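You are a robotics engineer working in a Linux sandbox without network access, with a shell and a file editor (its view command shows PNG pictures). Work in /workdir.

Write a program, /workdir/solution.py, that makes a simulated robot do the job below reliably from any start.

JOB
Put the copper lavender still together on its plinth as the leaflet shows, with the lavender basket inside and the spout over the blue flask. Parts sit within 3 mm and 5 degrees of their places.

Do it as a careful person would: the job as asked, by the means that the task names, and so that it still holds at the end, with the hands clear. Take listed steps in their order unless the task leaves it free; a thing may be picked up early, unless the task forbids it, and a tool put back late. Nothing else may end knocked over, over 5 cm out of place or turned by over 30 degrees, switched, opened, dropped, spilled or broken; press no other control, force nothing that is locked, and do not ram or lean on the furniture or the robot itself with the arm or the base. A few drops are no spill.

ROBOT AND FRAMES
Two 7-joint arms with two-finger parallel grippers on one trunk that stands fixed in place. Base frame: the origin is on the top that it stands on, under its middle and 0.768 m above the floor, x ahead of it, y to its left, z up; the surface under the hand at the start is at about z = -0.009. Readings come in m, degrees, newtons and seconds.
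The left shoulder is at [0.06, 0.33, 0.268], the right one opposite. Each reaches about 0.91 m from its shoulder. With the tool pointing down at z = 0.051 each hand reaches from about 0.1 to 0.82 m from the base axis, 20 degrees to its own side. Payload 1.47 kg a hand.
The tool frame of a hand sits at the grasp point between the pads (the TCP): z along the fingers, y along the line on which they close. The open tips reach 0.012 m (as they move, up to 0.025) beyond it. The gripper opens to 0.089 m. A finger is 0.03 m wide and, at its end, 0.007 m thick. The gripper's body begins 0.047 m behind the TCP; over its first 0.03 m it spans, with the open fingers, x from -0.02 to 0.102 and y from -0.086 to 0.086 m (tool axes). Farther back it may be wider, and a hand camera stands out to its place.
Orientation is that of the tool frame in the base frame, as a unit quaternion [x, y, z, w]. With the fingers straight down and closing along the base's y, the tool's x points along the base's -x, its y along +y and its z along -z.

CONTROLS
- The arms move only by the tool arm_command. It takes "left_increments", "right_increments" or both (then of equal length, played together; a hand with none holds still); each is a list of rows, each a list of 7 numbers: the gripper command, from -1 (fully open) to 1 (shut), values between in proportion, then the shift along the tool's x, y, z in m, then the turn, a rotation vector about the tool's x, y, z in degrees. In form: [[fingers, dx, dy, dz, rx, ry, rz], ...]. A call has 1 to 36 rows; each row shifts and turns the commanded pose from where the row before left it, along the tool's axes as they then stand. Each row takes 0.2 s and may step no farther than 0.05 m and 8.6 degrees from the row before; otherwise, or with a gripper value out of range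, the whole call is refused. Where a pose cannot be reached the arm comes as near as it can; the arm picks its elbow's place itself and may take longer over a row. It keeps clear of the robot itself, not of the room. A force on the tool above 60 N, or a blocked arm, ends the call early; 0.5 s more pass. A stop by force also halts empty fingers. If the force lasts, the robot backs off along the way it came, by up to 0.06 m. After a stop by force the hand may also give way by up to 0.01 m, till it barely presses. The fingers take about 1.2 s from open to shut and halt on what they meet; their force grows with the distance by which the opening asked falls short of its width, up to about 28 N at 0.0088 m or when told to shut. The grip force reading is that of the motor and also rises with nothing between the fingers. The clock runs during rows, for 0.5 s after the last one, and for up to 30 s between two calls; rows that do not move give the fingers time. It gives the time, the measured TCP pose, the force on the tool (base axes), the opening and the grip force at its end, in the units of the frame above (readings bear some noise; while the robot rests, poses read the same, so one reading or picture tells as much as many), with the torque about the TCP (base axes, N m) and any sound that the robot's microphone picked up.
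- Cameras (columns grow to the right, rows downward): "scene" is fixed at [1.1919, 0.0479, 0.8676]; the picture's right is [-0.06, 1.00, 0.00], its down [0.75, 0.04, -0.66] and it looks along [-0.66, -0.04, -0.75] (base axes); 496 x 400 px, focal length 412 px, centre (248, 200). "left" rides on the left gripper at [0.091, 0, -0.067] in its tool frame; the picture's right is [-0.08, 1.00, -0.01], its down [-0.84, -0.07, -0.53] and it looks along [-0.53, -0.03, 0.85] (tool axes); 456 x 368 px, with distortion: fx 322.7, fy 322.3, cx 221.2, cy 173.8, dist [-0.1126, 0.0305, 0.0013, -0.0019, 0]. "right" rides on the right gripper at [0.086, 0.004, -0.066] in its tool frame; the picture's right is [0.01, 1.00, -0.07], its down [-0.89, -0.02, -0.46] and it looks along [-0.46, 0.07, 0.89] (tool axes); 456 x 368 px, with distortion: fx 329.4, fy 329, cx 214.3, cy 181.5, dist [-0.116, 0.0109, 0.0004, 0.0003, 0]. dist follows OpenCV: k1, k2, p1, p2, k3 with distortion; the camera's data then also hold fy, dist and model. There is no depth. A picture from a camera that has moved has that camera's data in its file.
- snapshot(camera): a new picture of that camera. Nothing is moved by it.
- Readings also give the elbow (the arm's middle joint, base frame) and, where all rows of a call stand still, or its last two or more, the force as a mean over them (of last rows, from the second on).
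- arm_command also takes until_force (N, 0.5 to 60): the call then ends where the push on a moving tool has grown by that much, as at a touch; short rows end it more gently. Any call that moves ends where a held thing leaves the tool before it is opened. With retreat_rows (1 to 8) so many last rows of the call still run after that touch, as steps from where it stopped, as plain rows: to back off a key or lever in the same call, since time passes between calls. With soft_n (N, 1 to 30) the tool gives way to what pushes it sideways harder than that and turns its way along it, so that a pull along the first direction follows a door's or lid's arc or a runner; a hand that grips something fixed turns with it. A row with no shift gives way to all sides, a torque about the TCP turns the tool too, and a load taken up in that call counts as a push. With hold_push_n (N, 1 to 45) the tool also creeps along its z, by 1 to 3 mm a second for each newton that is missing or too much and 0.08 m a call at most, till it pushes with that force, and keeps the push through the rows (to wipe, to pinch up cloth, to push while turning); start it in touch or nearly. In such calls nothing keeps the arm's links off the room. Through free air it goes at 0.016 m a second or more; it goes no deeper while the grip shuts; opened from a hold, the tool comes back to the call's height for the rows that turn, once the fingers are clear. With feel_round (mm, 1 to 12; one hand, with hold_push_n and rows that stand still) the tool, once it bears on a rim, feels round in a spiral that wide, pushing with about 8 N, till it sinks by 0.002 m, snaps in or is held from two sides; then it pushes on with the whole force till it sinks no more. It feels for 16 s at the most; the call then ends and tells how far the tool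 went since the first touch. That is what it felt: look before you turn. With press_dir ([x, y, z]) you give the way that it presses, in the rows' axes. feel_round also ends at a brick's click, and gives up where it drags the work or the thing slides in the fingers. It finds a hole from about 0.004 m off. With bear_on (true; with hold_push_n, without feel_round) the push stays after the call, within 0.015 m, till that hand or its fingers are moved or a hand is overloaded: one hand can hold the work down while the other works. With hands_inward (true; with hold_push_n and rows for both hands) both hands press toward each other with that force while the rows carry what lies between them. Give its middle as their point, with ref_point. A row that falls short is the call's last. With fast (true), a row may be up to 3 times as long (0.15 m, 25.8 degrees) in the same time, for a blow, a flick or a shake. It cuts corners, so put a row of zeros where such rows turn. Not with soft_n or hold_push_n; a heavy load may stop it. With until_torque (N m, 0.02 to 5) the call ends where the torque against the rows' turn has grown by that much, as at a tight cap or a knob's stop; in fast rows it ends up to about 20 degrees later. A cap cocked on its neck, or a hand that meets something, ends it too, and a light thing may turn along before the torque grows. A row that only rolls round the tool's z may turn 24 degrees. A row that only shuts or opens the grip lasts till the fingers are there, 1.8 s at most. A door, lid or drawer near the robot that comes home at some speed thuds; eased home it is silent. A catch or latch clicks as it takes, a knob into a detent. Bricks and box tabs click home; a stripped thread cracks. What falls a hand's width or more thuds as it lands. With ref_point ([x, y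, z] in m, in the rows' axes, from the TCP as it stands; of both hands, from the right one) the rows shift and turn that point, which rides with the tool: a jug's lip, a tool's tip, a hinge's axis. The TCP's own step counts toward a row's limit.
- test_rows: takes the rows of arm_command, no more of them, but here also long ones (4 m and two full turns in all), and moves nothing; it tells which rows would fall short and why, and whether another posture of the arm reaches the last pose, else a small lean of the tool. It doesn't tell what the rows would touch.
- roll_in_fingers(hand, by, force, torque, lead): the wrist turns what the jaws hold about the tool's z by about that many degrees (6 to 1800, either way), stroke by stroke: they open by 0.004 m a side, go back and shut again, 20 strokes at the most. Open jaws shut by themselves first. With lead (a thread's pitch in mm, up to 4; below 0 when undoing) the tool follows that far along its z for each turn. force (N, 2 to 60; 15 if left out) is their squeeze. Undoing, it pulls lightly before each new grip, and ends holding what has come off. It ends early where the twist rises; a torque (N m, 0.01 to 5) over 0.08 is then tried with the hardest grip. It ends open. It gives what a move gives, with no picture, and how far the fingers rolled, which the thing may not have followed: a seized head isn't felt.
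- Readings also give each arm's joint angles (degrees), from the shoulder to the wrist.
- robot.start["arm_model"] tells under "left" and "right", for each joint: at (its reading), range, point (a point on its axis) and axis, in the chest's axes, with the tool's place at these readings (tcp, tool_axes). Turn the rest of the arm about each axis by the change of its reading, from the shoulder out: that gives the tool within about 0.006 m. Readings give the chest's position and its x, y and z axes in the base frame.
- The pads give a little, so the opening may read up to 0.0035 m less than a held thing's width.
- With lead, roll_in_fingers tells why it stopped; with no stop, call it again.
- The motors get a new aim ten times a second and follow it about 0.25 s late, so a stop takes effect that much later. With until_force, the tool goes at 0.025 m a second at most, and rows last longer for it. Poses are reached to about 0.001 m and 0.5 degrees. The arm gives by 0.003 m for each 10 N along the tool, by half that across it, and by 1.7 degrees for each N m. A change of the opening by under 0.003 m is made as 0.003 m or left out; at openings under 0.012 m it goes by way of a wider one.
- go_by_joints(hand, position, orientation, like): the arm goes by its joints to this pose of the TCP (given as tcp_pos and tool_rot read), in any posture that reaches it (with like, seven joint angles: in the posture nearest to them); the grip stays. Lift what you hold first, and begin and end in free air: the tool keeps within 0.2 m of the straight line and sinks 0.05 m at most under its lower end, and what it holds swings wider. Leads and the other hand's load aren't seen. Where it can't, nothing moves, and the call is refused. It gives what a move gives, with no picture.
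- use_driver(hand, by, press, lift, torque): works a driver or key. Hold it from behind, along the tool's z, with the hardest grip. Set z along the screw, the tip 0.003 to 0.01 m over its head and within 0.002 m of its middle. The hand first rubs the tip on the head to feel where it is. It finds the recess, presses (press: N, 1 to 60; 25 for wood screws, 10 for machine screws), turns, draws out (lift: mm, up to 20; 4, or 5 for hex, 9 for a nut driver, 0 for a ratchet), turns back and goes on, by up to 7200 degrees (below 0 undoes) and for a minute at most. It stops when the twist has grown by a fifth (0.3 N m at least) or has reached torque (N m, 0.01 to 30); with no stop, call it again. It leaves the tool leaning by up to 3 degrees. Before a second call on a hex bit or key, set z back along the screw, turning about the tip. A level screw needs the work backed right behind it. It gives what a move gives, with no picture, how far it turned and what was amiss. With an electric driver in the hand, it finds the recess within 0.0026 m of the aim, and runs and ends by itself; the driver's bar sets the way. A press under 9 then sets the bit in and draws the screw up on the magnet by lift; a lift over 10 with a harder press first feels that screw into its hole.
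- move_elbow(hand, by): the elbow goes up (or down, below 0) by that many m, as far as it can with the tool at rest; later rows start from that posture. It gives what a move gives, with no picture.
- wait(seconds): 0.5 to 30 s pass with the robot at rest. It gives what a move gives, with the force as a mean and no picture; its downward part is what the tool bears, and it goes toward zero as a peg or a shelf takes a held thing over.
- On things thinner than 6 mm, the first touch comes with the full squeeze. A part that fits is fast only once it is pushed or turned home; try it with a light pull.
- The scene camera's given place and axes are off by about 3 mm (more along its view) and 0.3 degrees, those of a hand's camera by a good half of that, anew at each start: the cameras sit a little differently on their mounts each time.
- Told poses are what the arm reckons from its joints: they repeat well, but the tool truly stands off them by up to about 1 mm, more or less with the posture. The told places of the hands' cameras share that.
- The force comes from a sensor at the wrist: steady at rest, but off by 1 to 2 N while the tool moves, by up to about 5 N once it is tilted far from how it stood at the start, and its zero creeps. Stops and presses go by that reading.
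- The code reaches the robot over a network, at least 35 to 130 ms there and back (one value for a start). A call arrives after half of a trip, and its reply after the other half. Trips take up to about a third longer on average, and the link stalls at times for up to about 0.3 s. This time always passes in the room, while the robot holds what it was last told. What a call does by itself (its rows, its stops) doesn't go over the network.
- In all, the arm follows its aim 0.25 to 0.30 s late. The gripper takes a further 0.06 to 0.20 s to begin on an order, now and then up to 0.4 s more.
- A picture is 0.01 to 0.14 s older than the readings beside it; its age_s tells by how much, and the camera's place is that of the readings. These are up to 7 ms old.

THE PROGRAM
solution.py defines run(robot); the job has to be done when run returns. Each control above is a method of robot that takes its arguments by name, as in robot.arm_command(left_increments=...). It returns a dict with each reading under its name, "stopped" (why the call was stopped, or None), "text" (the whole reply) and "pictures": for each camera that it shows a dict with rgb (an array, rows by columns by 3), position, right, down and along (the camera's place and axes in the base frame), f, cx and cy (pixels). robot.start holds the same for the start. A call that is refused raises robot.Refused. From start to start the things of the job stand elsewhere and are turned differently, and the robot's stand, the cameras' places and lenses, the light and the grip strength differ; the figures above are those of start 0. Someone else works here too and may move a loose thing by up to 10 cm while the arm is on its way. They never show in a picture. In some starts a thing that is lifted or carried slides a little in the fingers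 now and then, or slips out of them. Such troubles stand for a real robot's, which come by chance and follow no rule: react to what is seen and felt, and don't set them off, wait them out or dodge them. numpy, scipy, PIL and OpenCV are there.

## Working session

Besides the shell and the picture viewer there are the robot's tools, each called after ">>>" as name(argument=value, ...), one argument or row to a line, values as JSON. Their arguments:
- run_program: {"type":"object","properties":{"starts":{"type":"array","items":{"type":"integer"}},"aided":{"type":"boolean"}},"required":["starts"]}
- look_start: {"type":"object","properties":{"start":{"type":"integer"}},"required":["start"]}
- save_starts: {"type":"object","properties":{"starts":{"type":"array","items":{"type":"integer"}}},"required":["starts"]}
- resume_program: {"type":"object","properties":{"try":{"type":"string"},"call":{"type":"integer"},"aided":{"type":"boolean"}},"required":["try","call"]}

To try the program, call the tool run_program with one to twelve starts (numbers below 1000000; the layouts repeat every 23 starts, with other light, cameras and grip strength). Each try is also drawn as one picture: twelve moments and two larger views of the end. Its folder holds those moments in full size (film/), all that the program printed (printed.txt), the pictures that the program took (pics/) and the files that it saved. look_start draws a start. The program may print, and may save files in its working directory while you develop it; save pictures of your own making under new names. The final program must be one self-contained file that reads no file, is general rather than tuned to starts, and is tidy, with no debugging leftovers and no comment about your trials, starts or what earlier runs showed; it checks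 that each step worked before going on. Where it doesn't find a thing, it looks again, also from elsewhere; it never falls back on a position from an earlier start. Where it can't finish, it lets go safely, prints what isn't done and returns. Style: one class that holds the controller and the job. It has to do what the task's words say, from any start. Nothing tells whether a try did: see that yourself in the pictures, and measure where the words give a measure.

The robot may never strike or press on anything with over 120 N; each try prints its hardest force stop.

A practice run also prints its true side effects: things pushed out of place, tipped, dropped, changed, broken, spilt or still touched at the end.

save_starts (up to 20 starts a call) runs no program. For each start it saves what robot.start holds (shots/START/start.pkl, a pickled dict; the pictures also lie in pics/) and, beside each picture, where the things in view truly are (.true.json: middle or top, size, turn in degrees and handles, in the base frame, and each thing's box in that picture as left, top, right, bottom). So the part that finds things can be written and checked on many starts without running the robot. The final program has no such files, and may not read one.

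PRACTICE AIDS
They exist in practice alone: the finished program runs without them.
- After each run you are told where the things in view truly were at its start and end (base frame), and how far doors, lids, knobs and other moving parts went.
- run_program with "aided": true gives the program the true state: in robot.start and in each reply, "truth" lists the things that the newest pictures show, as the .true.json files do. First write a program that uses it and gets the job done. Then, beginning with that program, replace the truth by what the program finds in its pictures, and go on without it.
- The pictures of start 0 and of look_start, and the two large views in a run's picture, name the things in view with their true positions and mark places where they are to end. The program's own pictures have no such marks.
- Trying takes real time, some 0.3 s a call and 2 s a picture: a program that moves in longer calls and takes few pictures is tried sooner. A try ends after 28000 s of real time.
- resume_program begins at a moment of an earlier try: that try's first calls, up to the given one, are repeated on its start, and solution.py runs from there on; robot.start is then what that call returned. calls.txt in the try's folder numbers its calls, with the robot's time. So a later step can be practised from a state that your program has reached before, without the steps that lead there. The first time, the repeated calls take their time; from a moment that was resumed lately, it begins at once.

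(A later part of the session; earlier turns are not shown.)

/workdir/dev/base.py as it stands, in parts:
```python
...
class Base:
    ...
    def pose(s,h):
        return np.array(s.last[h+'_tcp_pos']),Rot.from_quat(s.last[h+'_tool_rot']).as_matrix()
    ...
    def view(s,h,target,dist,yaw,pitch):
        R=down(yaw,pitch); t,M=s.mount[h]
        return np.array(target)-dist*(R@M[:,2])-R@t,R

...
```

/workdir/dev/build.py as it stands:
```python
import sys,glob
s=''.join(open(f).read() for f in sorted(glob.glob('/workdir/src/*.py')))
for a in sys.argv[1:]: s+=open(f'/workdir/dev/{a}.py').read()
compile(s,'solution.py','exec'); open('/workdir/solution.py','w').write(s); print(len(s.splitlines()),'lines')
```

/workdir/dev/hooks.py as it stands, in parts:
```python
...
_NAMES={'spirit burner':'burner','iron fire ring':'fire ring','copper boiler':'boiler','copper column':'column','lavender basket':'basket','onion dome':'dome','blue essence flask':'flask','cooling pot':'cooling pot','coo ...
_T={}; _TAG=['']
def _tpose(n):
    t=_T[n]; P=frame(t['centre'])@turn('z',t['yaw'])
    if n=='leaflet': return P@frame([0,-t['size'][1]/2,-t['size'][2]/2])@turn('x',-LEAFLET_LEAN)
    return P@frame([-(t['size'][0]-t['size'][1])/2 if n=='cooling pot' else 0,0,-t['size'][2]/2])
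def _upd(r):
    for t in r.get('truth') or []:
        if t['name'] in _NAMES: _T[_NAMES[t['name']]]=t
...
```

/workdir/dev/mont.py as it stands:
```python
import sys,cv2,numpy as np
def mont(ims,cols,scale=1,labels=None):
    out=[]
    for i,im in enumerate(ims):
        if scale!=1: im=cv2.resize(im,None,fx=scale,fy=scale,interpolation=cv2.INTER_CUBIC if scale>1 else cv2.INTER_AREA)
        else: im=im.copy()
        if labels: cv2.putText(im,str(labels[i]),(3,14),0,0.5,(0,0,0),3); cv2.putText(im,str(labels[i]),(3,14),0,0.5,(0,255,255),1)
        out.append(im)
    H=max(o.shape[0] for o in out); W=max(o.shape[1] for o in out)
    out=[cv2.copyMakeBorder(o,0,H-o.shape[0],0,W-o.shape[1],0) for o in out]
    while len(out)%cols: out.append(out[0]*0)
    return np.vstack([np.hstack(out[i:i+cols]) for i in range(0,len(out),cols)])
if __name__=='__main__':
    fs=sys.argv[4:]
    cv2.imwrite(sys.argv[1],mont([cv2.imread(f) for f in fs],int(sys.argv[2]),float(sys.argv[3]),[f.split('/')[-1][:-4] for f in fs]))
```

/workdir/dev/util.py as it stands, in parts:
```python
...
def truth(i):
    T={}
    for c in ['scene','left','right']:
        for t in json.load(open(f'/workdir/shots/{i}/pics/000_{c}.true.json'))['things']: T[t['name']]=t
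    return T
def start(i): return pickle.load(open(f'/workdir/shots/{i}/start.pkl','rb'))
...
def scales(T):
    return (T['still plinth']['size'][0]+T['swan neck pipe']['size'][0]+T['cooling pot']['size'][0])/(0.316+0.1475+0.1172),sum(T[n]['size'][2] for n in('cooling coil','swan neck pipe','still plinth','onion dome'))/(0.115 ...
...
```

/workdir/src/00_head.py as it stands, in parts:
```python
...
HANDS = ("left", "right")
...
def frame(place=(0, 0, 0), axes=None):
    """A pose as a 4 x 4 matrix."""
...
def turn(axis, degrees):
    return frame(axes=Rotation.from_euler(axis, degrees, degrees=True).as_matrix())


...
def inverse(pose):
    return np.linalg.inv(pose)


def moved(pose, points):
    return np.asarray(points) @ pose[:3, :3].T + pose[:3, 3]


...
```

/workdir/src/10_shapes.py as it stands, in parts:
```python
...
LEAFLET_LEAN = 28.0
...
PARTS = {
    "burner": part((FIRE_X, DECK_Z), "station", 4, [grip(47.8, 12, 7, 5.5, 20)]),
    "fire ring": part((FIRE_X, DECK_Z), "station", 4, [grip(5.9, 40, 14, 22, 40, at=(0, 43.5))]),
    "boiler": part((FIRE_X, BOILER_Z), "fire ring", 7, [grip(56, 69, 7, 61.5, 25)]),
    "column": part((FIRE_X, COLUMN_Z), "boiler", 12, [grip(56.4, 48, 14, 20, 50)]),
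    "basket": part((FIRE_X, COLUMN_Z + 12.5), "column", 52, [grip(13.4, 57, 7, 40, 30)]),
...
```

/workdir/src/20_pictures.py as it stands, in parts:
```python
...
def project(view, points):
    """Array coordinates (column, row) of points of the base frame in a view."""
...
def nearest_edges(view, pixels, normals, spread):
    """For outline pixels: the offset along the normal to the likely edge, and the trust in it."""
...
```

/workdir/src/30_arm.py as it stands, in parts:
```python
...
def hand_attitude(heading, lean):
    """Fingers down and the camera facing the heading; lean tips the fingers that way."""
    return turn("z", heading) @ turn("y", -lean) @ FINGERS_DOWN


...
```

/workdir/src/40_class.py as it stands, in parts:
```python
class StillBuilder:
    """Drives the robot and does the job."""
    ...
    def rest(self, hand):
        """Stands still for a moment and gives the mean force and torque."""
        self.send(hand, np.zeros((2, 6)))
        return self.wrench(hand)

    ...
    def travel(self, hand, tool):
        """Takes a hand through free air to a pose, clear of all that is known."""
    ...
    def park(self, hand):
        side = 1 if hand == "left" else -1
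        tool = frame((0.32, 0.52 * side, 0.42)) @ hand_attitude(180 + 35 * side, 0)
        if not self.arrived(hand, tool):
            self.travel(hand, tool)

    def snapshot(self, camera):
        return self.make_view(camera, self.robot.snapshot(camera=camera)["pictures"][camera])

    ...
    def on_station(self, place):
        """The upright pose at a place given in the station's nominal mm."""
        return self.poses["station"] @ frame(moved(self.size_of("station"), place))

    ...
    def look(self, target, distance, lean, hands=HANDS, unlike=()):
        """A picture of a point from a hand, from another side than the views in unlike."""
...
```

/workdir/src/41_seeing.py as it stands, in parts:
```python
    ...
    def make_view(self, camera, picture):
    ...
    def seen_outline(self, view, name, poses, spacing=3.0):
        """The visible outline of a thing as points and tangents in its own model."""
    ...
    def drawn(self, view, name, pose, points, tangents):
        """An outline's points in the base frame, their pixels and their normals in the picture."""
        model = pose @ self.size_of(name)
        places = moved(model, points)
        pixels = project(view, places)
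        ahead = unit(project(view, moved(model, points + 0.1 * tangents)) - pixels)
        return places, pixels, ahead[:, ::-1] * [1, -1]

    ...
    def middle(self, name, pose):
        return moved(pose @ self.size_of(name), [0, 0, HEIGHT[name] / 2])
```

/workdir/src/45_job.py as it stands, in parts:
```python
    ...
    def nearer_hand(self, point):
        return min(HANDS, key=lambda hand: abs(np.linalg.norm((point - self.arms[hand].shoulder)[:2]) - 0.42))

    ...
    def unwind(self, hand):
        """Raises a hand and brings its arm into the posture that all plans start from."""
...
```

View /workdir/start0/pics/000_scene.png

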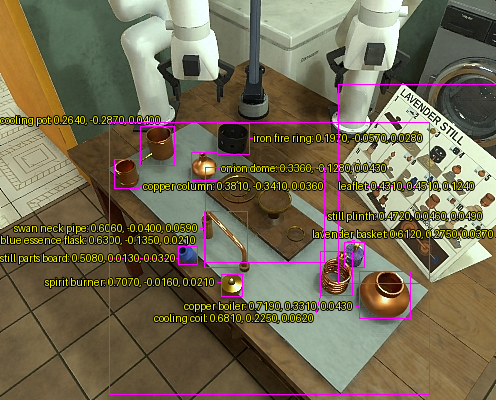

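```bash
cd /workdir && cat > dev/lab.py <<'EOF'
"""offline lab: loads the program's source and logged views"""
from util import *
import glob,time
np.set_printoptions(precision=2,suppress=True,linewidth=170)
exec(''.join(open(f).read() for f in sorted(glob.glob('/workdir/src/*.py'))))
NAMES={'spirit burner':'burner','iron fire ring':'fire ring','copper boiler':'boiler','copper column':'column','lavender basket':'basket','onion dome':'dome','blue essence flask':'flask','cooling pot':'cooling pot','cooling coil':'coil','swan neck pipe':'pipe','still plinth':'station','leaflet':'leaflet'}
def tpose(t):
    n=NAMES[t['name']]; P=frame(t['centre'])@turn('z',t['yaw'])
    if n=='leaflet': return P@frame([0,-t['size'][1]/2,-t['size'][2]/2])@turn('x',-LEAFLET_LEAN)
    return P@frame([-(t['size'][0]-t['size'][1])/2 if n=='cooling pot' else 0,0,-t['size'][2]/2])
def builder(st=0):
    return StillBuilder(SimpleNamespace(start=start(st)))
def records(run):
    out=[]
    with open(glob.glob(f'/workdir/runs/{run}*/views.pkl')[0],'rb') as f:
        while True:
            try: out.append(pickle.load(f))
            except EOFError: return out
def view_of(b,r):
    p=dict(r['pic'],rgb=cv2.imdecode(r['pic']['rgb'],1)); b.reading=r['reading']
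    v=b.make_view(r['camera'],p); v.rgb=p['rgb']; v.rec=r; return v
def tscale(T):
    return np.array(scales({t['name']:t for t in T.values()}))
def overlay(b,view,names,poses,size=380,crop=True,dots=True):
    P=[];W=[]
    for n in names:
        pts,tg=b.seen_outline(view,n,poses)[:2]
        if len(pts)<3: continue
        pl,px,nr=b.drawn(view,n,poses[n],pts,tg); P.append(px); W.append(nearest_edges(view,px,nr,0.8)[1])
    if not P: P=[np.array([[0,0],view.size])]; W=[np.zeros(2)]
    P=np.vstack(P); W=np.concatenate(W)
    lo,hi=(P.min(0)-8,P.max(0)+8) if crop is True else (np.zeros(2),view.size*1.) if crop is False else crop
    c=(lo+hi)/2; k=size/(hi-lo).max(); s=-1 if view.camera!='scene' else 1
    M=np.array([[s*k,0,size/2-s*k*c[0]],[0,s*k,size/2-s*k*c[1]]])
    im=cv2.warpAffine((255*(view.rgb[:,:,::-1]/255.)**0.75).astype(np.uint8),M,(size,size),flags=cv2.INTER_CUBIC)
    for p,w in zip(P@M[:,:2].T+M[:,2],W if dots else []): cv2.circle(im,tuple(np.int32(p*16)),14,(0,255,0) if w>0.4 else (255,0,255),-1,cv2.LINE_AA,4)
    return im
def around(view,pt,r):
    c=project(view,pt); h=r*view.focal[0]/np.linalg.norm(pt-view.pose[:3,3]); return (c-h,c+h)
def save(ims,cols,name='a',labels=None): cv2.imwrite(f'/workdir/v/{name}.png',mont(ims,cols,1,labels))
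EOF
cd dev && cat > /tmp/t.py <<'EOF'
from lab import *
R=records('008'); b=builder(12)
for i,r in enumerate(R): print(i,r['tag'],r['camera'],end='; ')
T=R[16]['truth']; b.scale=tscale(T); b.poses={n:tpose(t) for n,t in T.items()}
V=[view_of(b,R[i]) for i in (6,7,8,9,13,14,15,16)]
save([overlay(b,v,['station'],b.poses,640,around(v,b.on_station((0,0,40))[:3,3],0.17)) for v in V[:3]+V[4:7]],3)
EOF
PYTHONPATH=. python3 /tmp/t.py
```

```text
Traceback (most recent call last):
  File "/tmp/t.py", line 1, in <module>
    from lab import *
  File "/workdir/dev/lab.py", line 2, in <module>
    from util import *
  File "/workdir/dev/util.py", line 1, in <module>
    import json,pickle,cv2,numpy as np,sys
ModuleNotFoundError: No module named 'cv2'
```

View /workdir/v/a.png

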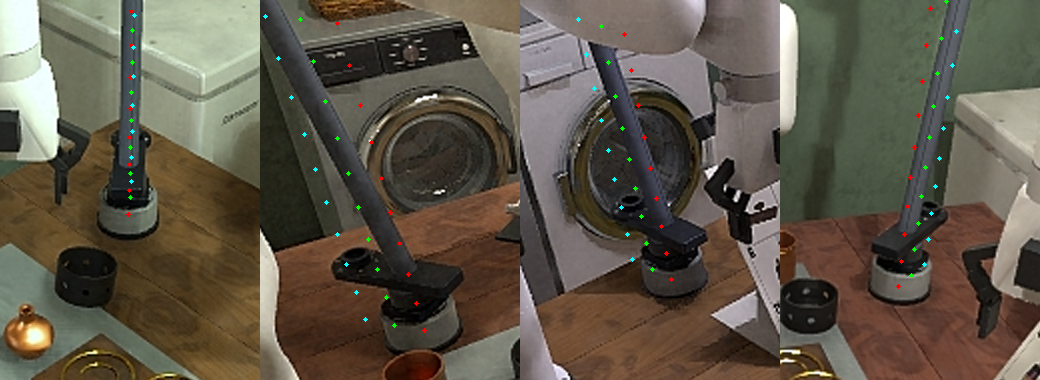

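```bash
cd /workdir/dev && cp /tmp/t.py t.py && python3 t.py
```

```text
0 survey: left; 1 survey: right; 2 survey: scene; 3 survey: right; 4 survey: right; 5 survey: right; 6 survey: right; 7 survey: right; 8 survey: right; 9 survey: right; 10 survey: left; 11 survey: left; 12 survey: left; 13 survey: left; 14 survey: left; 15 survey: left; 16 survey: left; 17 inspect:burner left; 18 inspect:burner left; 19 pick:burner left; 20 pick:burner left; 21 see_held:burner left; 22 see_held:burner left; 23 put:burner left; 24 put:burner left; 25 inspect:burner left; 26 inspect:burner left; 27 inspect:fire ring right; 28 inspect:fire ring right; 29 pick:fire ring right; 30 pick:fire ring right; 31 see_held:fire ring right; 32 see_held:fire ring right; 33 put:fire ring right; 34 put:fire ring right; 35 inspect:fire ring right; 36 inspect:fire ring right; 37 inspect:boiler left; 38 inspect:boiler left; 39 pick:boiler left; 40 pick:boiler left; 41 see_held:boiler left; 42 see_held:boiler left; 43 put:boiler left; 44 put:boiler left; 45 inspect:boiler left; 46 inspect:boiler left; 47 inspect:column right; 48 inspect:column right; 49 pick:column right; 50 pick:column right; 51 see_held:column right; 52 see_held:column right; 53 put:column right; 54 put:column right; 55 inspect:column right; 56 inspect:column right; 57 inspect:basket left; 58 inspect:basket left; 
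```

View /workdir/v/a.png

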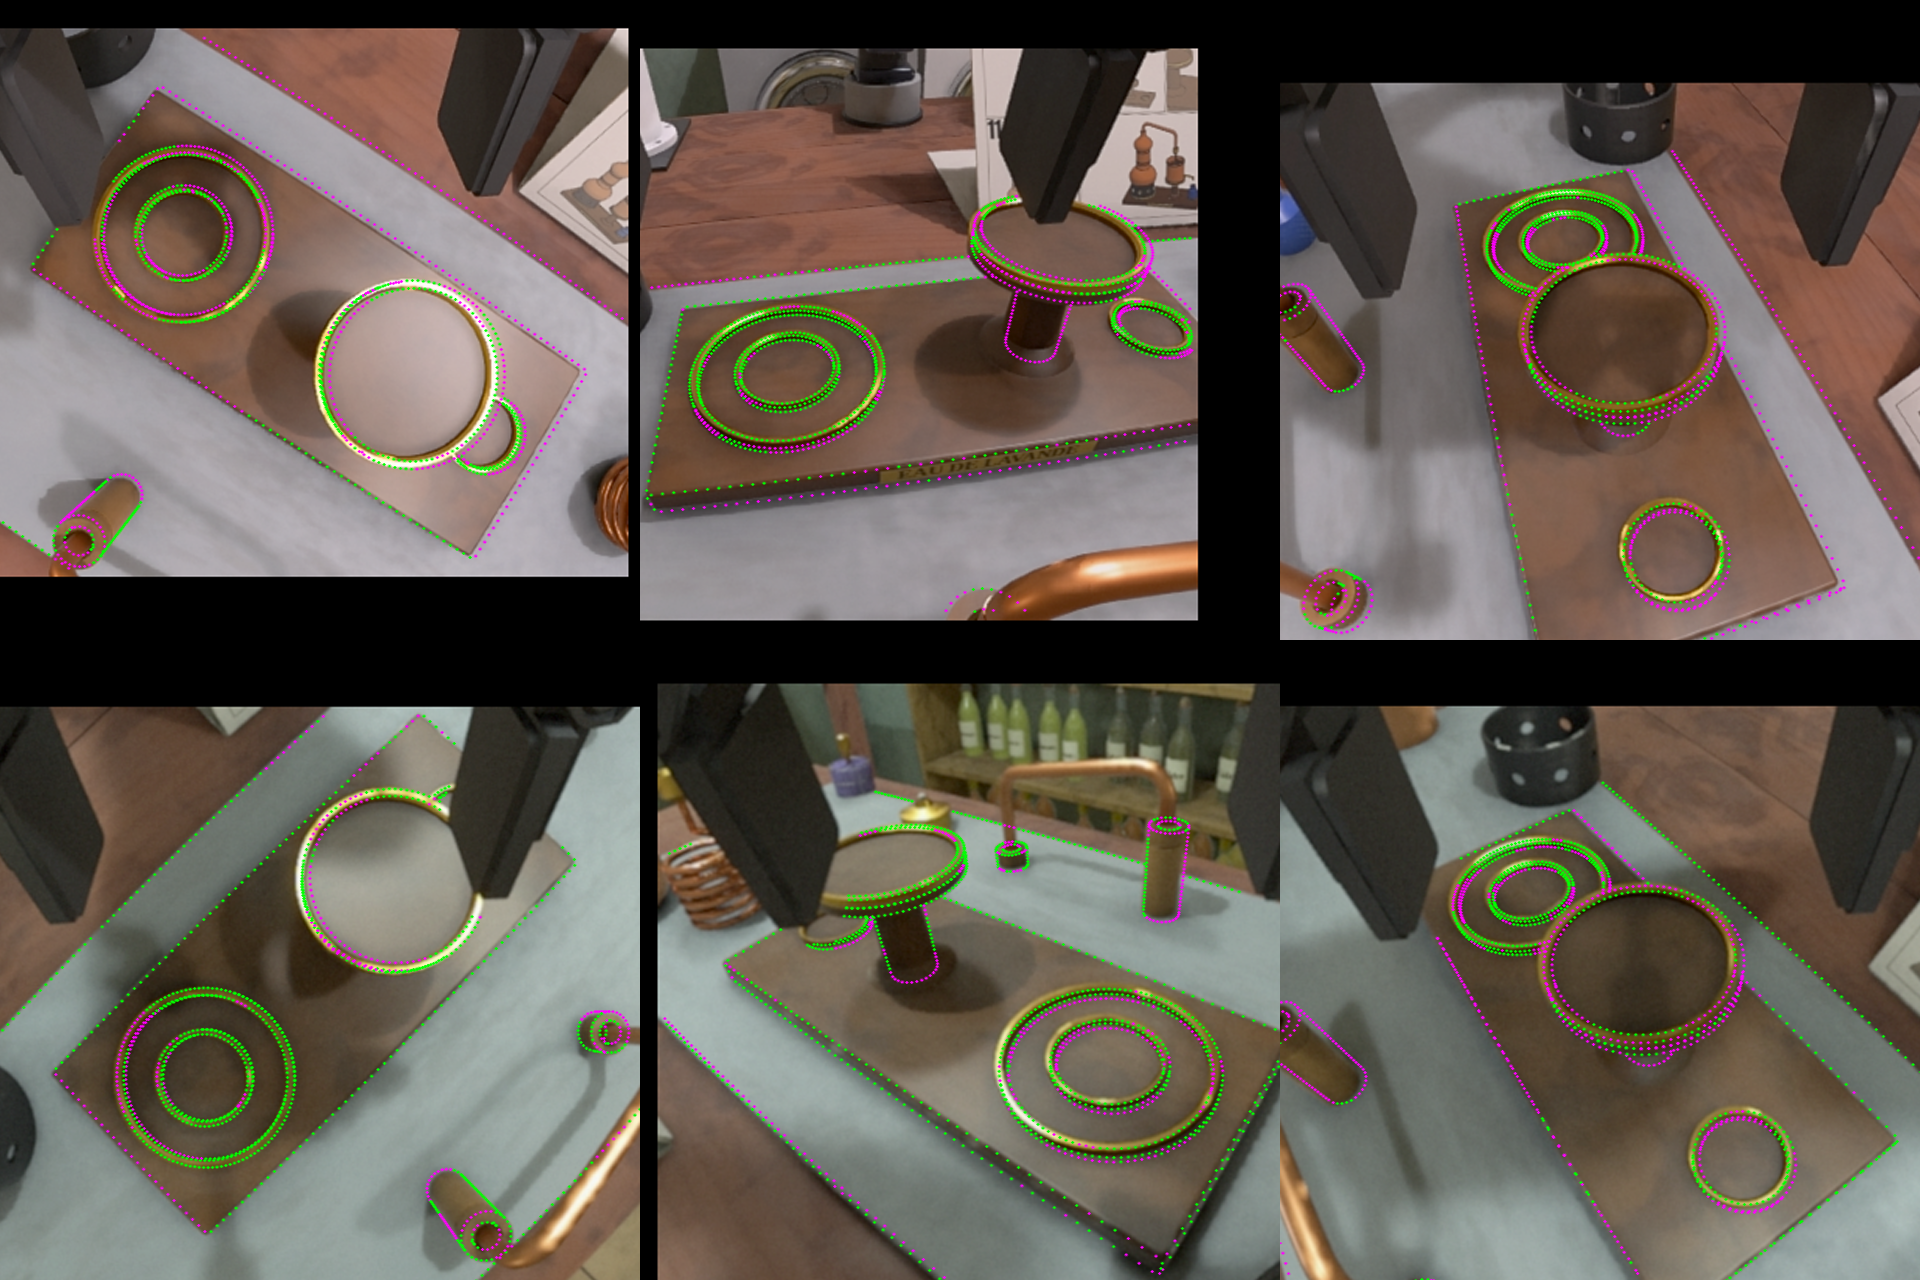

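```bash
cd /workdir/dev && cat > t.py <<'EOF'
from lab import *
for i in range(40):
    T=truth(i); B=T['still parts board']; P=frame(B['centre'])@turn('z',B['yaw']); h=np.array(B['size'][:2])/2
    for n,t in T.items():
        if n in NAMES or n=='still parts board': continue
        c=moved(inverse(P),t['centre'])[:2]; d=np.linalg.norm(np.maximum(np.abs(c)-h,0))-max(t['size'][:2])/2
        near=min((np.linalg.norm(np.array(t['centre'][:2])-u['centre'][:2])-max(t['size'][:2])/2,NAMES[m]) for m,u in T.items() if m in NAMES and m!='leaflet')
        print(i,n[:22],np.int32(c*1000),np.int32(np.array(t['centre'][:2])*1000),'size',np.int32(np.array(t['size'])*1000),'gap %d'%(d*1000),'part %d %s'%(near[0]*1000,near[1]))
EOF
python3 t.py
```

```text
Traceback (most recent call last):
  File "/workdir/dev/t.py", line 6, in <module>
    c=moved(inverse(P),t['centre'])[:2]; d=np.linalg.norm(np.maximum(np.abs(c)-h,0))-max(t['size'][:2])/2
                                                                                         ~^^^^^^^^
KeyError: 'size'
```

```bash
cd /workdir/dev && sed -i "s/if n in NAMES or n=='still parts board': continue/if n in NAMES or n=='still parts board' or 'size' not in t: continue/" t.py && python3 t.py
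```

```text
2 olive jar [547  71] [750 504] size [100 100 120] gap 62 part 183 boilerTraceback (most recent call last):
  File "/workdir/dev/t.py", line 3, in <module>
    T=truth(i); B=T['still parts board']; P=frame(B['centre'])@turn('z',B['yaw']); h=np.array(B['size'][:2])/2
                  ~^^^^^^^^^^^^^^^^^^^^^
KeyError: 'still parts board'
```

```bash
cd /workdir/dev && cat > t.py <<'EOF'
from lab import *
for i in range(40):
    T=truth(i); B=T['still plinth']; s=B['size'][0]/.316; P=frame(B['centre'])@turn('z',B['yaw'])@frame([0,-.0479*s,0]); h=np.array([.8615,.3254])/2*s
    for n,t in T.items():
        if n in NAMES or n=='still parts board': continue
        if 'size' not in t: print(i,t); continue
        c=moved(inverse(P),t['centre'])[:2]; d=np.linalg.norm(np.maximum(np.abs(c)-h,0))-max(t['size'][:2])/2
        near=min((np.linalg.norm(np.array(t['centre'][:2])-u['centre'][:2])-max(t['size'][:2])/2,NAMES[m]) for m,u in T.items() if m in NAMES and m!='leaflet')
        print(i,n[:22],np.int32(c*1000),np.int32(np.array(t['centre'][:2])*1000),'size',np.int32(np.array(t['size'])*1000),'gap %d'%(d*1000),'part %d %s'%(near[0]*1000,near[1]))
EOF
python3 t.py
```

```text
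2 {'name': 'olive jar lid', 'centre': [0.751, 0.504, 0.12], 'handles': [[0.788, 0.509, 0.121]], 'moves': 'turns', 'axis': [0.14, -0.99, 0.0], 'pivot': [0.704, 0.497, 0.115], 'now': -0.0, 'shut_open': [0.0, 115.0]}
2 olive jar [547  71] [750 504] size [100 100 120] gap 62 part 183 boiler
2 {'name': 'olive jar clasp', 'centre': [0.804, 0.511, 0.115], 'handles': [[0.805, 0.512, 0.119]], 'moves': 'turns', 'axis': [-0.14, 0.99, 0.0], 'pivot': [0.801, 0.511, 0.099], 'now': 0.0, 'shut_open': [0.0, 85.0]}
9 pestle [192 540] [205 579] size [ 44  42 160] gap 350 part 505 station
14 {'name': 'tomato jar clasp', 'centre': [0.23, -0.244, 0.117], 'handles': [[0.23, -0.243, 0.12]], 'moves': 'turns', 'axis': [-0.91, -0.42, 0.0], 'pivot': [0.231, -0.247, 0.1], 'now': 0.0, 'shut_open': [0.0, 85.0], 'box': [3, -15, 49, 20]}
14 {'name': 'tomato jar lid', 'centre': [0.253, -0.293, 0.121], 'handles': [[0.237, -0.259, 0.122]], 'moves': 'turns', 'axis': [0.91, 0.42, 0.0], 'pivot': [0.272, -0.336, 0.116], 'now': -0.0, 'shut_open': [0.0, 115.0], 'box': [-12, -13, 39, 94]}
14 tomato jar [-121  303] [ 253 -294] size [100 100 120] gap 94 part 204 fire ring
17 milk pitcher [-199  294] [ 293 -359] size [138  91 140] gap 68 part 155 fire ring
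19 {'name': 'green bean jar lid', 'centre': [0.179, 0.525, 0.152], 'handles': [[0.216, 0.516, 0.153]], 'moves': 'turns', 'axis': [-0.23, -0.97, 0.0], 'pivot': [0.133, 0.535, 0.147], 'now': -0.0, 'shut_open': [0.0, 115.0]}
20 {'name': 'tomato jar lid', 'centre': [0.252, -0.224, 0.121], 'handles': [[0.233, -0.256, 0.122]], 'moves': 'turns', 'axis': [-0.86, 0.5, 0.0], 'pivot': [0.276, -0.183, 0.116], 'now': -0.0, 'shut_open': [0.0, 115.0]}
20 tomato jar [-154  287] [ 252 -223] size [100 100 120] gap 69 part 120 fire ringTraceback (most recent call last):
  File "/workdir/dev/t.py", line 3, in <module>
    T=truth(i); B=T['still plinth']; s=B['size'][0]/.316; P=frame(B['centre'])@turn('z',B['yaw'])@frame([0,-.0479*s,0]); h=np.array([.8615,.3254])/2*s
                  ~^^^^^^^^^^^^^^^^
KeyError: 'still plinth'
```

```bash
cd /workdir && cat > dev/collect.py <<'EOF'
def _survey(self):
    for hand in HANDS: self.unwind(hand)
    _TAG.append('scene'); v=self.snapshot("scene")
    self.find_station(v)
    for hand, side in (("right", -1), ("left", 1)):
        _TAG.append('over')
        for y,hd in ((0.38,0),(0.08,-30)):
            self.travel(hand, frame((0.55,y*side,0.40))@hand_attitude(180+hd*side,-30)); self.rest(hand); self.snapshot(hand)
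        self.park(hand)
    self.find_station(v)
    for hand, side in (("right", -1), ("left", 1)):
        _TAG.append('mid')
        for x, y in ((380, 30), (330, -150), (120, -110)):
            self.look(self.on_station((side * x, y, 0))[:3, 3], 0.40, -25, [hand])
        own = []; _TAG.append('close')
        for x, lean in ((-20, -30), (-60, 0), (40, 0), (-20, 10)):
            own.append(self.look(self.on_station((x, 0, 40))[:3, 3], 0.25, lean, [hand], own))
        for n in PARTS if _PARTS else ():
            if self.nearer_hand(self.poses[n][:3,3])!=hand: continue
            _TAG.append('part:'+n); own=[]
            for lean in (-25,5,20):
                try: own.append(self.look(self.middle(n,self.poses[n]),0.19,lean,[hand],own))
                except Mishap: pass
        self.park(hand)
def _find_station(self,view):
    _upd(self.robot.start) if not _T else None
    for t in self.robot.start['truth']:
        if t['name'] in _NAMES: _T.setdefault(_NAMES[t['name']],t)
    self.poses={n:_tpose(n) for n in _T}
    self.scale=np.array([_T['station']['size'][0]/.316,_T['station']['size'][2]/.0896])
StillBuilder.find_station=_find_station
StillBuilder.build=_survey
_PARTS=True
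EOF
python3 dev/build.py hooks collect
```

```text
1168 lines
```

>>> run_program(
  starts=[1,3,6,7,9,10],
  aided=true,
)

```text
start 1: the program ran to its end; ended at 247 s after 167 calls; force stops 0; side effects: none; picture: runs/009_start1/film.png
truly, at the start (base frame, m): spirit burner middle [0.725, 0.103, 0.022], turned 90.0 degrees; iron fire ring middle [0.241, -0.082, 0.031], turned -166.0 degrees; copper boiler middle [0.658, 0.418, 0.043], turned -31.0 degrees; copper column middle [0.222, -0.318, 0.037], turned 101.0 degrees; lavender basket middle [0.764, 0.241, 0.037], turned -76.0 degrees; onion dome middle [0.385, -0.319, 0.043], turned 31.0 degrees; blue essence flask middle [0.483, -0.165, 0.029], turned 71.0 degrees; cooling pot middle [0.294, -0.218, 0.04], turned 39.0 degrees; cooling coil middle [0.549, 0.244, 0.061], turned 113.0 degrees; swan neck pipe middle [0.565, -0.023, 0.059], turned 50.0 degrees; still plinth middle [0.425, 0.055, 0.049], turned 50.0 degrees; still parts board middle [0.463, 0.024, 0.032], turned 50.0 degrees; leaflet middle [0.42, 0.482, 0.127], turned 40.0 degrees
truly, at the end (base frame, m): spirit burner middle [0.725, 0.103, 0.022], turned 90.0 degrees; iron fire ring middle [0.241, -0.082, 0.031], turned -166.0 degrees; copper boiler middle [0.658, 0.418, 0.043], turned -31.0 degrees; copper column middle [0.222, -0.318, 0.037], turned 101.0 degrees; lavender basket middle [0.764, 0.241, 0.037], turned -76.0 degrees; onion dome middle [0.385, -0.319, 0.043], turned 31.0 degrees; blue essence flask middle [0.483, -0.165, 0.029], turned 71.0 degrees; cooling pot middle [0.294, -0.218, 0.04], turned 39.0 degrees; cooling coil middle [0.549, 0.244, 0.061], turned 113.0 degrees; swan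 neck pipe middle [0.565, -0.023, 0.059], turned 50.0 degrees; leaflet middle [0.42, 0.482, 0.127], turned 40.0 degrees; pestle middle [0.229, -0.538, 0.074], turned 107.0 degrees
[4s v0 cpu0.0] go_by_joints:left [-35.6 -26.8  -0.4 110.7  -0.1  96.3  -0.9]
[9s v1 cpu0.0] go_by_joints:right [-35.9 -27.2  -0.1 111.1  -0.2  95.9  -1. ]
[34s v6 cpu0.0] go_by_joints:right [ 46.8 -64.   -0.5 152.8   2.   81.5 -13.6]
[38s v7 cpu0.0] go_by_joints:right [-12.5 -57.3  -0.3 152.7  20.4  70.2 -57.4]
[43s v8 cpu0.0] go_by_joints:right [ 24.7 -26.5   0.7 137.8   9.5  44.8 -19.9]
[66s v14 cpu0.0] go_by_joints:right [-27.1 -22.4   1.1 151.9  23.2  58.4  60.3]
[103s v22 cpu0.0] go_by_joints:right [-35.5 -27.2  -0.6 111.   -0.1  96.   -1.1]
[116s v25 cpu0.0] go_by_joints:left [ 40.  -17.6   3.1 152.  -30.9  20.3  50.1]
[173s v38 cpu0.0] go_by_joints:left [  50.3   32.6   13.6   92.1   40.4   54.8 -102.1]
[189s v41 cpu0.0] go_by_joints:left [ 15.6  34.1  -5.8  87.3 -15.6  38.2  42.1]
[226s v46 cpu0.0] go_by_joints:left [  71.8   18.8    2.4  104.4   -5.8   53.8 -122.8]
[238s v48 cpu0.0] go_by_joints:left [  4.4  18.1   0.5 100.2   3.7  65.4  43.2]
[247s v50 cpu0.0] go_by_joints:left [-35.6 -27.   -0.4 111.   -0.2  96.   -1. ]

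start 3: the program ran to its end; ended at 247 s after 165 calls; force stops 0; side effects: none; picture: runs/009_start3/film.png
truly, at the start (base frame, m): spirit burner middle [0.648, 0.105, 0.024], turned 176.0 degrees; iron fire ring middle [0.195, -0.037, 0.033], turned -31.0 degrees; copper boiler middle [0.702, 0.337, 0.045], turned 89.0 degrees; copper column middle [0.206, -0.314, 0.038], turned -27.0 degrees; lavender basket middle [0.781, 0.084, 0.039], turned 1.0 degrees; onion dome middle [0.39, -0.241, 0.045], turned -127.0 degrees; blue essence flask middle [0.555, -0.173, 0.019], turned -63.0 degrees; cooling pot middle [0.177, -0.213, 0.042], turned 78.0 degrees; cooling coil middle [0.604, 0.273, 0.063], turned -69.0 degrees; swan neck pipe middle [0.564, -0.049, 0.06], turned 39.0 degrees; leaflet middle [0.448, 0.483, 0.128], turned 28.0 degrees; still plinth middle [0.447, 0.051, 0.051], turned 39.0 degrees; still parts board middle [0.477, 0.014, 0.034], turned 39.0 degrees
truly, at the end (base frame, m): spirit burner middle [0.648, 0.105, 0.024], turned 176.0 degrees; iron fire ring middle [0.195, -0.037, 0.033], turned -31.0 degrees; copper boiler middle [0.702, 0.337, 0.045], turned 89.0 degrees; copper column middle [0.206, -0.314, 0.038], turned -27.0 degrees; lavender basket middle [0.781, 0.084, 0.039], turned 1.0 degrees; onion dome middle [0.39, -0.241, 0.045], turned -127.0 degrees; blue essence flask middle [0.555, -0.173, 0.019], turned -63.0 degrees; cooling pot middle [0.177, -0.213, 0.042], turned 78.0 degrees; cooling coil middle [0.604, 0.273, 0.063], turned -69.0 degrees; swan neck pipe middle [0.564, -0.049, 0.06], turned 39.0 degrees; leaflet middle [0.448, 0.483, 0.128], turned 28.0 degrees
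truly, parts that move: brown carton back bottom flap turns from 90 (shut) to 0 (open) degrees: 0 at the start, 0 to 0 on the way, 0 at the end; brown carton back wall turns from 90 (shut) to 0 (open) degrees: 178 at the start, 178 to 178 on the way, 178 at the end
[4s v0 cpu0.0] go_by_joints:left [-35.8 -27.1  -0.3 110.9   0.   96.2  -1.1]
[9s v1 cpu0.0] go_by_joints:right [-35.7 -27.2  -0.3 111.1  -0.1  95.8  -1.1]
[36s v6 cpu0.0] go_by_joints:right [102.  -50.3  -1.6 145.1 -22.6  98.2 120.6]
[41s v7 cpu0.0] go_by_joints:right [ 41.8 -56.2   2.8 150.8 -22.6  83.   85.8]
[63s v13 cpu0.0] go_by_joints:right [  -3.9  -29.4   -0.4  155.7   30.6   55.  -102.6]
[93s v20 cpu0.0] go_by_joints:right [ 31.6  22.4   0.4 100.   -6.1  58.  -84.5]
[108s v22 cpu0.0] go_by_joints:right [-35.8 -27.   -0.3 110.8   0.   96.3  -1.2]
[152s v32 cpu0.0] go_by_joints:left [ 55.2 -17.7   2.2 150.2  35.9  41.1 -88.8]
[180s v38 cpu0.0] go_by_joints:left [  53.3   50.6   11.5   60.9   31.4   78.3 -107.9]
[191s v40 cpu0.0] go_by_joints:left [56.1 23.9  4.7 94.8 20.8 59.4 89.8]
[215s v44 cpu0.0] go_by_joints:left [  54.8   45.4    9.3   67.2   28.4   88.6 -123.2]
[232s v47 cpu0.0] go_by_joints:left [  8.4  12.1  -1.8 117.4  -6.1  41.8  31. ]

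start 6: the program ran to its end; ended at 242 s after 164 calls; force stops 0; side effects: none; picture: runs/009_start6/film.png
truly, at the start (base frame, m): spirit burner middle [0.605, 0.075, 0.024], turned -127.0 degrees; iron fire ring middle [0.201, -0.013, 0.034], turned -114.0 degrees; copper boiler middle [0.745, 0.359, 0.046], turned -124.0 degrees; copper column middle [0.255, -0.33, 0.04], turned -1.0 degrees; lavender basket middle [0.597, 0.334, 0.04], turned -21.0 degrees; onion dome middle [0.328, -0.243, 0.046], turned 79.0 degrees; blue essence flask middle [0.437, -0.197, 0.031], turned 98.0 degrees; cooling pot middle [0.097, -0.175, 0.044], turned 111.0 degrees; cooling coil middle [0.634, 0.23, 0.066], turned -106.0 degrees; swan neck pipe middle [0.55, -0.037, 0.063], turned 39.0 degrees; still plinth middle [0.427, 0.067, 0.053], turned 39.0 degrees; still parts board middle [0.459, 0.028, 0.035], turned 39.0 degrees; leaflet middle [0.516, 0.482, 0.127], turned 32.0 degrees
truly, at the end (base frame, m): spirit burner middle [0.605, 0.075, 0.024], turned -127.0 degrees; iron fire ring middle [0.201, -0.013, 0.034], turned -114.0 degrees; copper boiler middle [0.745, 0.359, 0.046], turned -124.0 degrees; copper column middle [0.255, -0.33, 0.04], turned -1.0 degrees; lavender basket middle [0.597, 0.334, 0.04], turned -21.0 degrees; onion dome middle [0.328, -0.243, 0.046], turned 79.0 degrees; blue essence flask middle [0.437, -0.197, 0.031], turned 98.0 degrees; cooling pot middle [0.097, -0.175, 0.044], turned 111.0 degrees; cooling coil middle [0.634, 0.23, 0.066], turned -106.0 degrees; swan neck pipe middle [0.55, -0.037, 0.063], turned 39.0 degrees; leaflet middle [0.516, 0.482, 0.127], turned 32.0 degrees
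truly, parts that move: brown carton back bottom flap turns from 90 (shut) to 0 (open) degrees: 0 at the start, 0 to 0 on the way, 0 at the end
[5s v0 cpu0.0] go_by_joints:left [-35.7 -27.   -0.4 110.9   0.   96.1  -1. ]
[9s v1 cpu0.0] go_by_joints:right [-35.6 -27.1  -0.4 111.   -0.2  96.   -0.8]
[37s v6 cpu0.0] go_by_joints:right [ 47.2 -66.3  -2.2 152.4  23.1  95.  -91.9]
[42s v7 cpu0.0] go_by_joints:right [  -9.4  -52.4    0.5  146.1   23.7   94.5 -108.9]
[47s v8 cpu0.0] go_by_joints:right [ 23.4 -23.2   1.3 132.2  24.9  58.4 -66.3]
[71s v14 cpu0.0] go_by_joints:right [-27.5 -23.5   0.3 151.9  11.6  69.2  27. ]
[83s v17 cpu0.0] go_by_joints:right [ 45.8 -17.4  -0.1 146.5 -18.2  63.9 -44.4]
[108s v23 cpu0.0] go_by_joints:right [  36.1   20.3   -0.9  103.3   -5.4   55.1 -101.7]
[123s v25 cpu0.0] go_by_joints:right [-35.8 -27.2  -0.3 111.1  -0.1  96.   -1.1]
[169s v35 cpu0.0] go_by_joints:left [ 54.7 -20.9   1.4 152.2  35.2  42.7 -89.1]
[218s v45 cpu0.0] go_by_joints:left [ 73.9  10.4   3.  115.1   5.8  54.1  93.4]

start 7: the program ran to its end; ended at 241 s after 164 calls; force stops 0; side effects: none; picture: runs/009_start7/film.png
truly, at the start (base frame, m): spirit burner middle [0.674, 0.028, 0.019], turned 145.0 degrees; iron fire ring middle [0.184, -0.039, 0.028], turned -113.0 degrees; copper boiler middle [0.695, 0.328, 0.04], turned -174.0 degrees; copper column middle [0.299, -0.31, 0.034], turned -62.0 degrees; lavender basket middle [0.712, 0.157, 0.034], turned 117.0 degrees; onion dome middle [0.288, -0.152, 0.04], turned -159.0 degrees; blue essence flask middle [0.453, -0.142, 0.026], turned -174.0 degrees; cooling pot middle [0.157, -0.209, 0.038], turned -168.0 degrees; cooling coil middle [0.646, 0.222, 0.06], turned 148.0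 degrees; swan neck pipe middle [0.559, -0.016, 0.057], turned 47.0 degrees; still plinth middle [0.428, 0.068, 0.047], turned 47.0 degrees; leaflet middle [0.412, 0.481, 0.123], turned 55.0 degrees; still parts board middle [0.463, 0.036, 0.03], turned 47.0 degrees
truly, at the end (base frame, m): spirit burner middle [0.674, 0.028, 0.019], turned 145.0 degrees; iron fire ring middle [0.184, -0.039, 0.028], turned -113.0 degrees; copper boiler middle [0.695, 0.328, 0.04], turned -174.0 degrees; copper column middle [0.299, -0.31, 0.034], turned -62.0 degrees; lavender basket middle [0.712, 0.157, 0.034], turned 117.0 degrees; onion dome middle [0.288, -0.152, 0.04], turned -159.0 degrees; blue essence flask middle [0.453, -0.142, 0.026], turned -174.0 degrees; cooling pot middle [0.157, -0.209, 0.038], turned -168.0 degrees; cooling coil middle [0.646, 0.222, 0.06], turned 148.0 degrees; swan neck pipe middle [0.559, -0.016, 0.057], turned 47.0 degrees; leaflet middle [0.412, 0.481, 0.123], turned 55.0 degrees
[4s v0 cpu0.0] go_by_joints:left [-35.8 -26.9  -0.3 110.8   0.   96.2  -1.2]
[10s v1 cpu0.0] go_by_joints:right [-35.4 -27.   -0.5 110.8  -0.3  96.2  -0.9]
[36s v6 cpu0.0] go_by_joints:right [ 57.6 -59.9   0.  151.1   6.8  81.3 -43.2]
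[42s v7 cpu0.0] go_by_joints:right [-12.9 -54.1  -0.9 150.7  23.8  76.9 -77.6]
[47s v8 cpu0.0] go_by_joints:right [ 21.7 -24.6   1.1 135.7  20.   50.1 -47.7]
[72s v14 cpu0.0] go_by_joints:right [-21.4 -21.    0.6 149.2  13.6  68.   32.1]
[108s v22 cpu0.0] go_by_joints:right [-35.8 -26.8  -0.1 110.7  -0.2  96.2  -0.9]
[122s v25 cpu0.0] go_by_joints:left [ 49.8 -21.1   0.7 151.9 -40.4  36.   81.2]
[155s v32 cpu0.0] go_by_joints:left [ 54.2 -22.1   1.2 153.9  35.3  42.6 -89.8]
[216s v45 cpu0.0] go_by_joints:left [65.  36.3  1.6 75.2 13.6 82.9 43.1]
[241s v50 cpu0.0] go_by_joints:left [-35.8 -27.2  -0.3 110.9  -0.1  96.1  -1.2]

start 9: the program ran to its end; ended at 261 s after 160 calls; force stops 0; side effects: none; picture: runs/009_start9/film.png
truly, at the start (base frame, m): spirit burner middle [0.53, 0.063, 0.025], turned -50.0 degrees; iron fire ring middle [0.143, -0.073, 0.035], turned 100.0 degrees; copper boiler middle [0.668, 0.309, 0.047], turned -98.0 degrees; copper column middle [0.141, -0.26, 0.04], turned 168.0 degrees; lavender basket middle [0.679, 0.205, 0.041], turned -79.0 degrees; onion dome middle [0.231, -0.248, 0.047], turned -9.0 degrees; blue essence flask middle [0.563, -0.02, 0.032], turned -24.0 degrees; cooling pot middle [0.067, -0.177, 0.044], turned 156.0 degrees; cooling coil middle [0.773, 0.199, 0.066], turned 111.0 degrees; swan neck pipe middle [0.509, -0.017, 0.063], turned 41.0 degrees; leaflet middle [0.432, 0.501, 0.129], turned 54.0 degrees; still plinth middle [0.382, 0.082, 0.053], turned 41.0 degrees; still parts board middle [0.415, 0.045, 0.036], turned 41.0 degrees; pestle middle [0.205, 0.579, 0.076], turned 36.0 degrees
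truly, at the end (base frame, m): spirit burner middle [0.53, 0.063, 0.025], turned -50.0 degrees; iron fire ring middle [0.143, -0.073, 0.035], turned 100.0 degrees; copper boiler middle [0.668, 0.309, 0.047], turned -98.0 degrees; copper column middle [0.141, -0.26, 0.04], turned 168.0 degrees; lavender basket middle [0.679, 0.205, 0.041], turned -79.0 degrees; onion dome middle [0.231, -0.248, 0.047], turned -9.0 degrees; blue essence flask middle [0.563, -0.02, 0.032], turned -24.0 degrees; cooling pot middle [0.067, -0.177, 0.044], turned 156.0 degrees; cooling coil middle [0.745, 0.251, 0.066], turned 110.0 degrees; swan neck pipe middle [0.509, -0.017, 0.063], turned 41.0 degrees; leaflet middle [0.432, 0.501, 0.129], turned 54.0 degrees; pestle middle [0.205, 0.579, 0.076], turned 36.0 degrees
truly, parts that move: brown carton back bottom flap turns from 90 (shut) to 0 (open) degrees: 0 at the start, 0 to 0 on the way, 0 at the end; brown carton back wall turns from 90 (shut) to 0 (open) degrees: 178 at the start, 178 to 178 on the way, 178 at the end
[4s v0 cpu0.0] go_by_joints:left [-35.5 -26.9  -0.5 110.7  -0.2  96.2  -0.8]
[10s v1 cpu0.0] go_by_joints:right [-36.  -27.1  -0.2 110.9   0.   96.1  -1.2]
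[40s v6 cpu0.0] go_by_joints:right [ 63.1 -60.   -1.5 151.4  23.3  92.2 -97.3]
[140s v29 cpu0.0] go_by_joints:left [ 63.6 -20.7   1.7 152.1  34.4  38.8 -79.8]
[170s v35 cpu0.0] go_by_joints:left [  52.2   31.8   11.2   91.    36.6   68.6 -115.1]
[193s v39 cpu0.0] go_by_joints:left [-3.9 36.8  3.1 76.1 18.9 72.2 72.3]
[223s v44 cpu0.0] go_by_joints:left [  53.7   15.3    9.9  114.1   42.2   63.8 -120.1]

start 10: the program ran to its end; ended at 270 s after 167 calls; force stops 0; side effects: none; picture: runs/009_start10/film.png
truly, at the start (base frame, m): spirit burner middle [0.6, 0.107, 0.027], turned 66.0 degrees; iron fire ring middle [0.229, -0.128, 0.036], turned -88.0 degrees; copper boiler middle [0.654, 0.369, 0.048], turned -52.0 degrees; copper column middle [0.243, -0.346, 0.042], turned -14.0 degrees; lavender basket middle [0.73, 0.165, 0.042], turned -52.0 degrees; onion dome middle [0.34, -0.169, 0.048], turned 77.0 degrees; blue essence flask middle [0.468, -0.135, 0.034], turned -164.0 degrees; cooling pot middle [0.115, -0.161, 0.045], turned -118.0 degrees; cooling coil middle [0.598, 0.248, 0.066], turned -170.0 degrees; swan neck pipe middle [0.546, -0.025, 0.063], turned 47.0 degrees; still plinth middle [0.411, 0.059, 0.054], turned 47.0 degrees; still parts board middle [0.447, 0.026, 0.037], turned 47.0 degrees; leaflet middle [0.427, 0.477, 0.132], turned 45.0 degrees
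truly, at the end (base frame, m): spirit burner middle [0.6, 0.107, 0.027], turned 66.0 degrees; iron fire ring middle [0.229, -0.128, 0.036], turned -88.0 degrees; copper boiler middle [0.654, 0.369, 0.048], turned -52.0 degrees; copper column middle [0.243, -0.346, 0.042], turned -14.0 degrees; lavender basket middle [0.73, 0.165, 0.042], turned -52.0 degrees; onion dome middle [0.34, -0.169, 0.048], turned 77.0 degrees; blue essence flask middle [0.468, -0.135, 0.034], turned -164.0 degrees; cooling pot middle [0.115, -0.161, 0.045], turned -118.0 degrees; cooling coil middle [0.598, 0.248, 0.066], turned -170.0 degrees; swan neck pipe middle [0.546, -0.025, 0.063], turned 47.0 degrees; leaflet middle [0.427, 0.477, 0.132], turned 45.0 degrees; rose wine bottle middle [0.372, 0.711, 0.137], turned -54.0 degrees; tomato jar middle [0.221, 0.569, 0.059], turned -115.0 degrees
truly, parts that move: tomato jar lid turns from 0 (shut) to 115 (open) degrees: -0 at the start, -0 to -0 on the way, -0 at the end; tomato jar clasp turns from 0 (shut) to 85 (open) degrees: 0 at the start, 0 to 0 on the way, 0 at the end; brown carton back bottom flap turns from 90 (shut) to 0 (open) degrees: 0 at the start, 0 to 0 on the way, 0 at the end
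[5s v0 cpu0.0] go_by_joints:left [-35.7 -26.8  -0.4 110.6  -0.1  96.3  -1. ]
[9s v1 cpu0.0] go_by_joints:right [-34.4 -26.9  -1.4 110.7  -0.3  96.3  -0.6]
[38s v6 cpu0.0] go_by_joints:right [ 53.3 -65.1   0.9 152.8  -1.4  82.5  13.9]
[44s v7 cpu0.0] go_by_joints:right [ 31.3 -55.2   2.5 148.4 -22.6  88.1  93.7]
[70s v13 cpu0.0] go_by_joints:right [ -24.6  -35.5    0.   155.6   14.1   80.8 -149.6]
[76s v14 cpu0.0] go_by_joints:right [ 14.5 -22.    0.  149.9  -9.1  70.6 -21.1]
[129s v25 cpu0.0] go_by_joints:right [-35.4 -26.9  -0.4 110.8  -0.3  96.3  -0.9]
[143s v28 cpu0.0] go_by_joints:left [ 40.1 -21.1   3.3 154.8 -29.7  20.7  48.7]
[173s v34 cpu0.0] go_by_joints:left [ 1.1 41.1  3.2 68.5 15.9 80.1 59.8]
[211s v40 cpu0.0] go_by_joints:left [-10.7  22.    0.3  98.7   5.4  57.8 106.9]
[223s v42 cpu0.0] go_by_joints:left [ 19.8  44.7   0.1  63.2  -5.2  71.2 -98.4]
[232s v43 cpu0.0] go_by_joints:left [-6.5 36.1  3.6 76.2 19.5 66.7 88.8]
[250s v46 cpu0.0] go_by_joints:left [67.8 42.7  2.2 61.3  8.2 93.7 28.9]
[270s v50 cpu0.0] go_by_joints:left [-35.6 -27.   -0.2 110.8  -0.3  96.2  -0.9]
```

```bash
cd /workdir/dev && cat > t.py <<'EOF'
from lab import *
R=records('009_start10')
ims=[cv2.imdecode(r['pic']['rgb'],1)[:,:,::-1] for r in R if r['tag'] in('scene','over','mid')]
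ims=[ims[0]]+[i[::-1,::-1] for i in ims[1:]]
cv2.imwrite('../v/a.png',mont([np.ascontiguousarray(i) for i in ims],4,0.85))
EOF
python3 t.py
```

```text
(no output)
```

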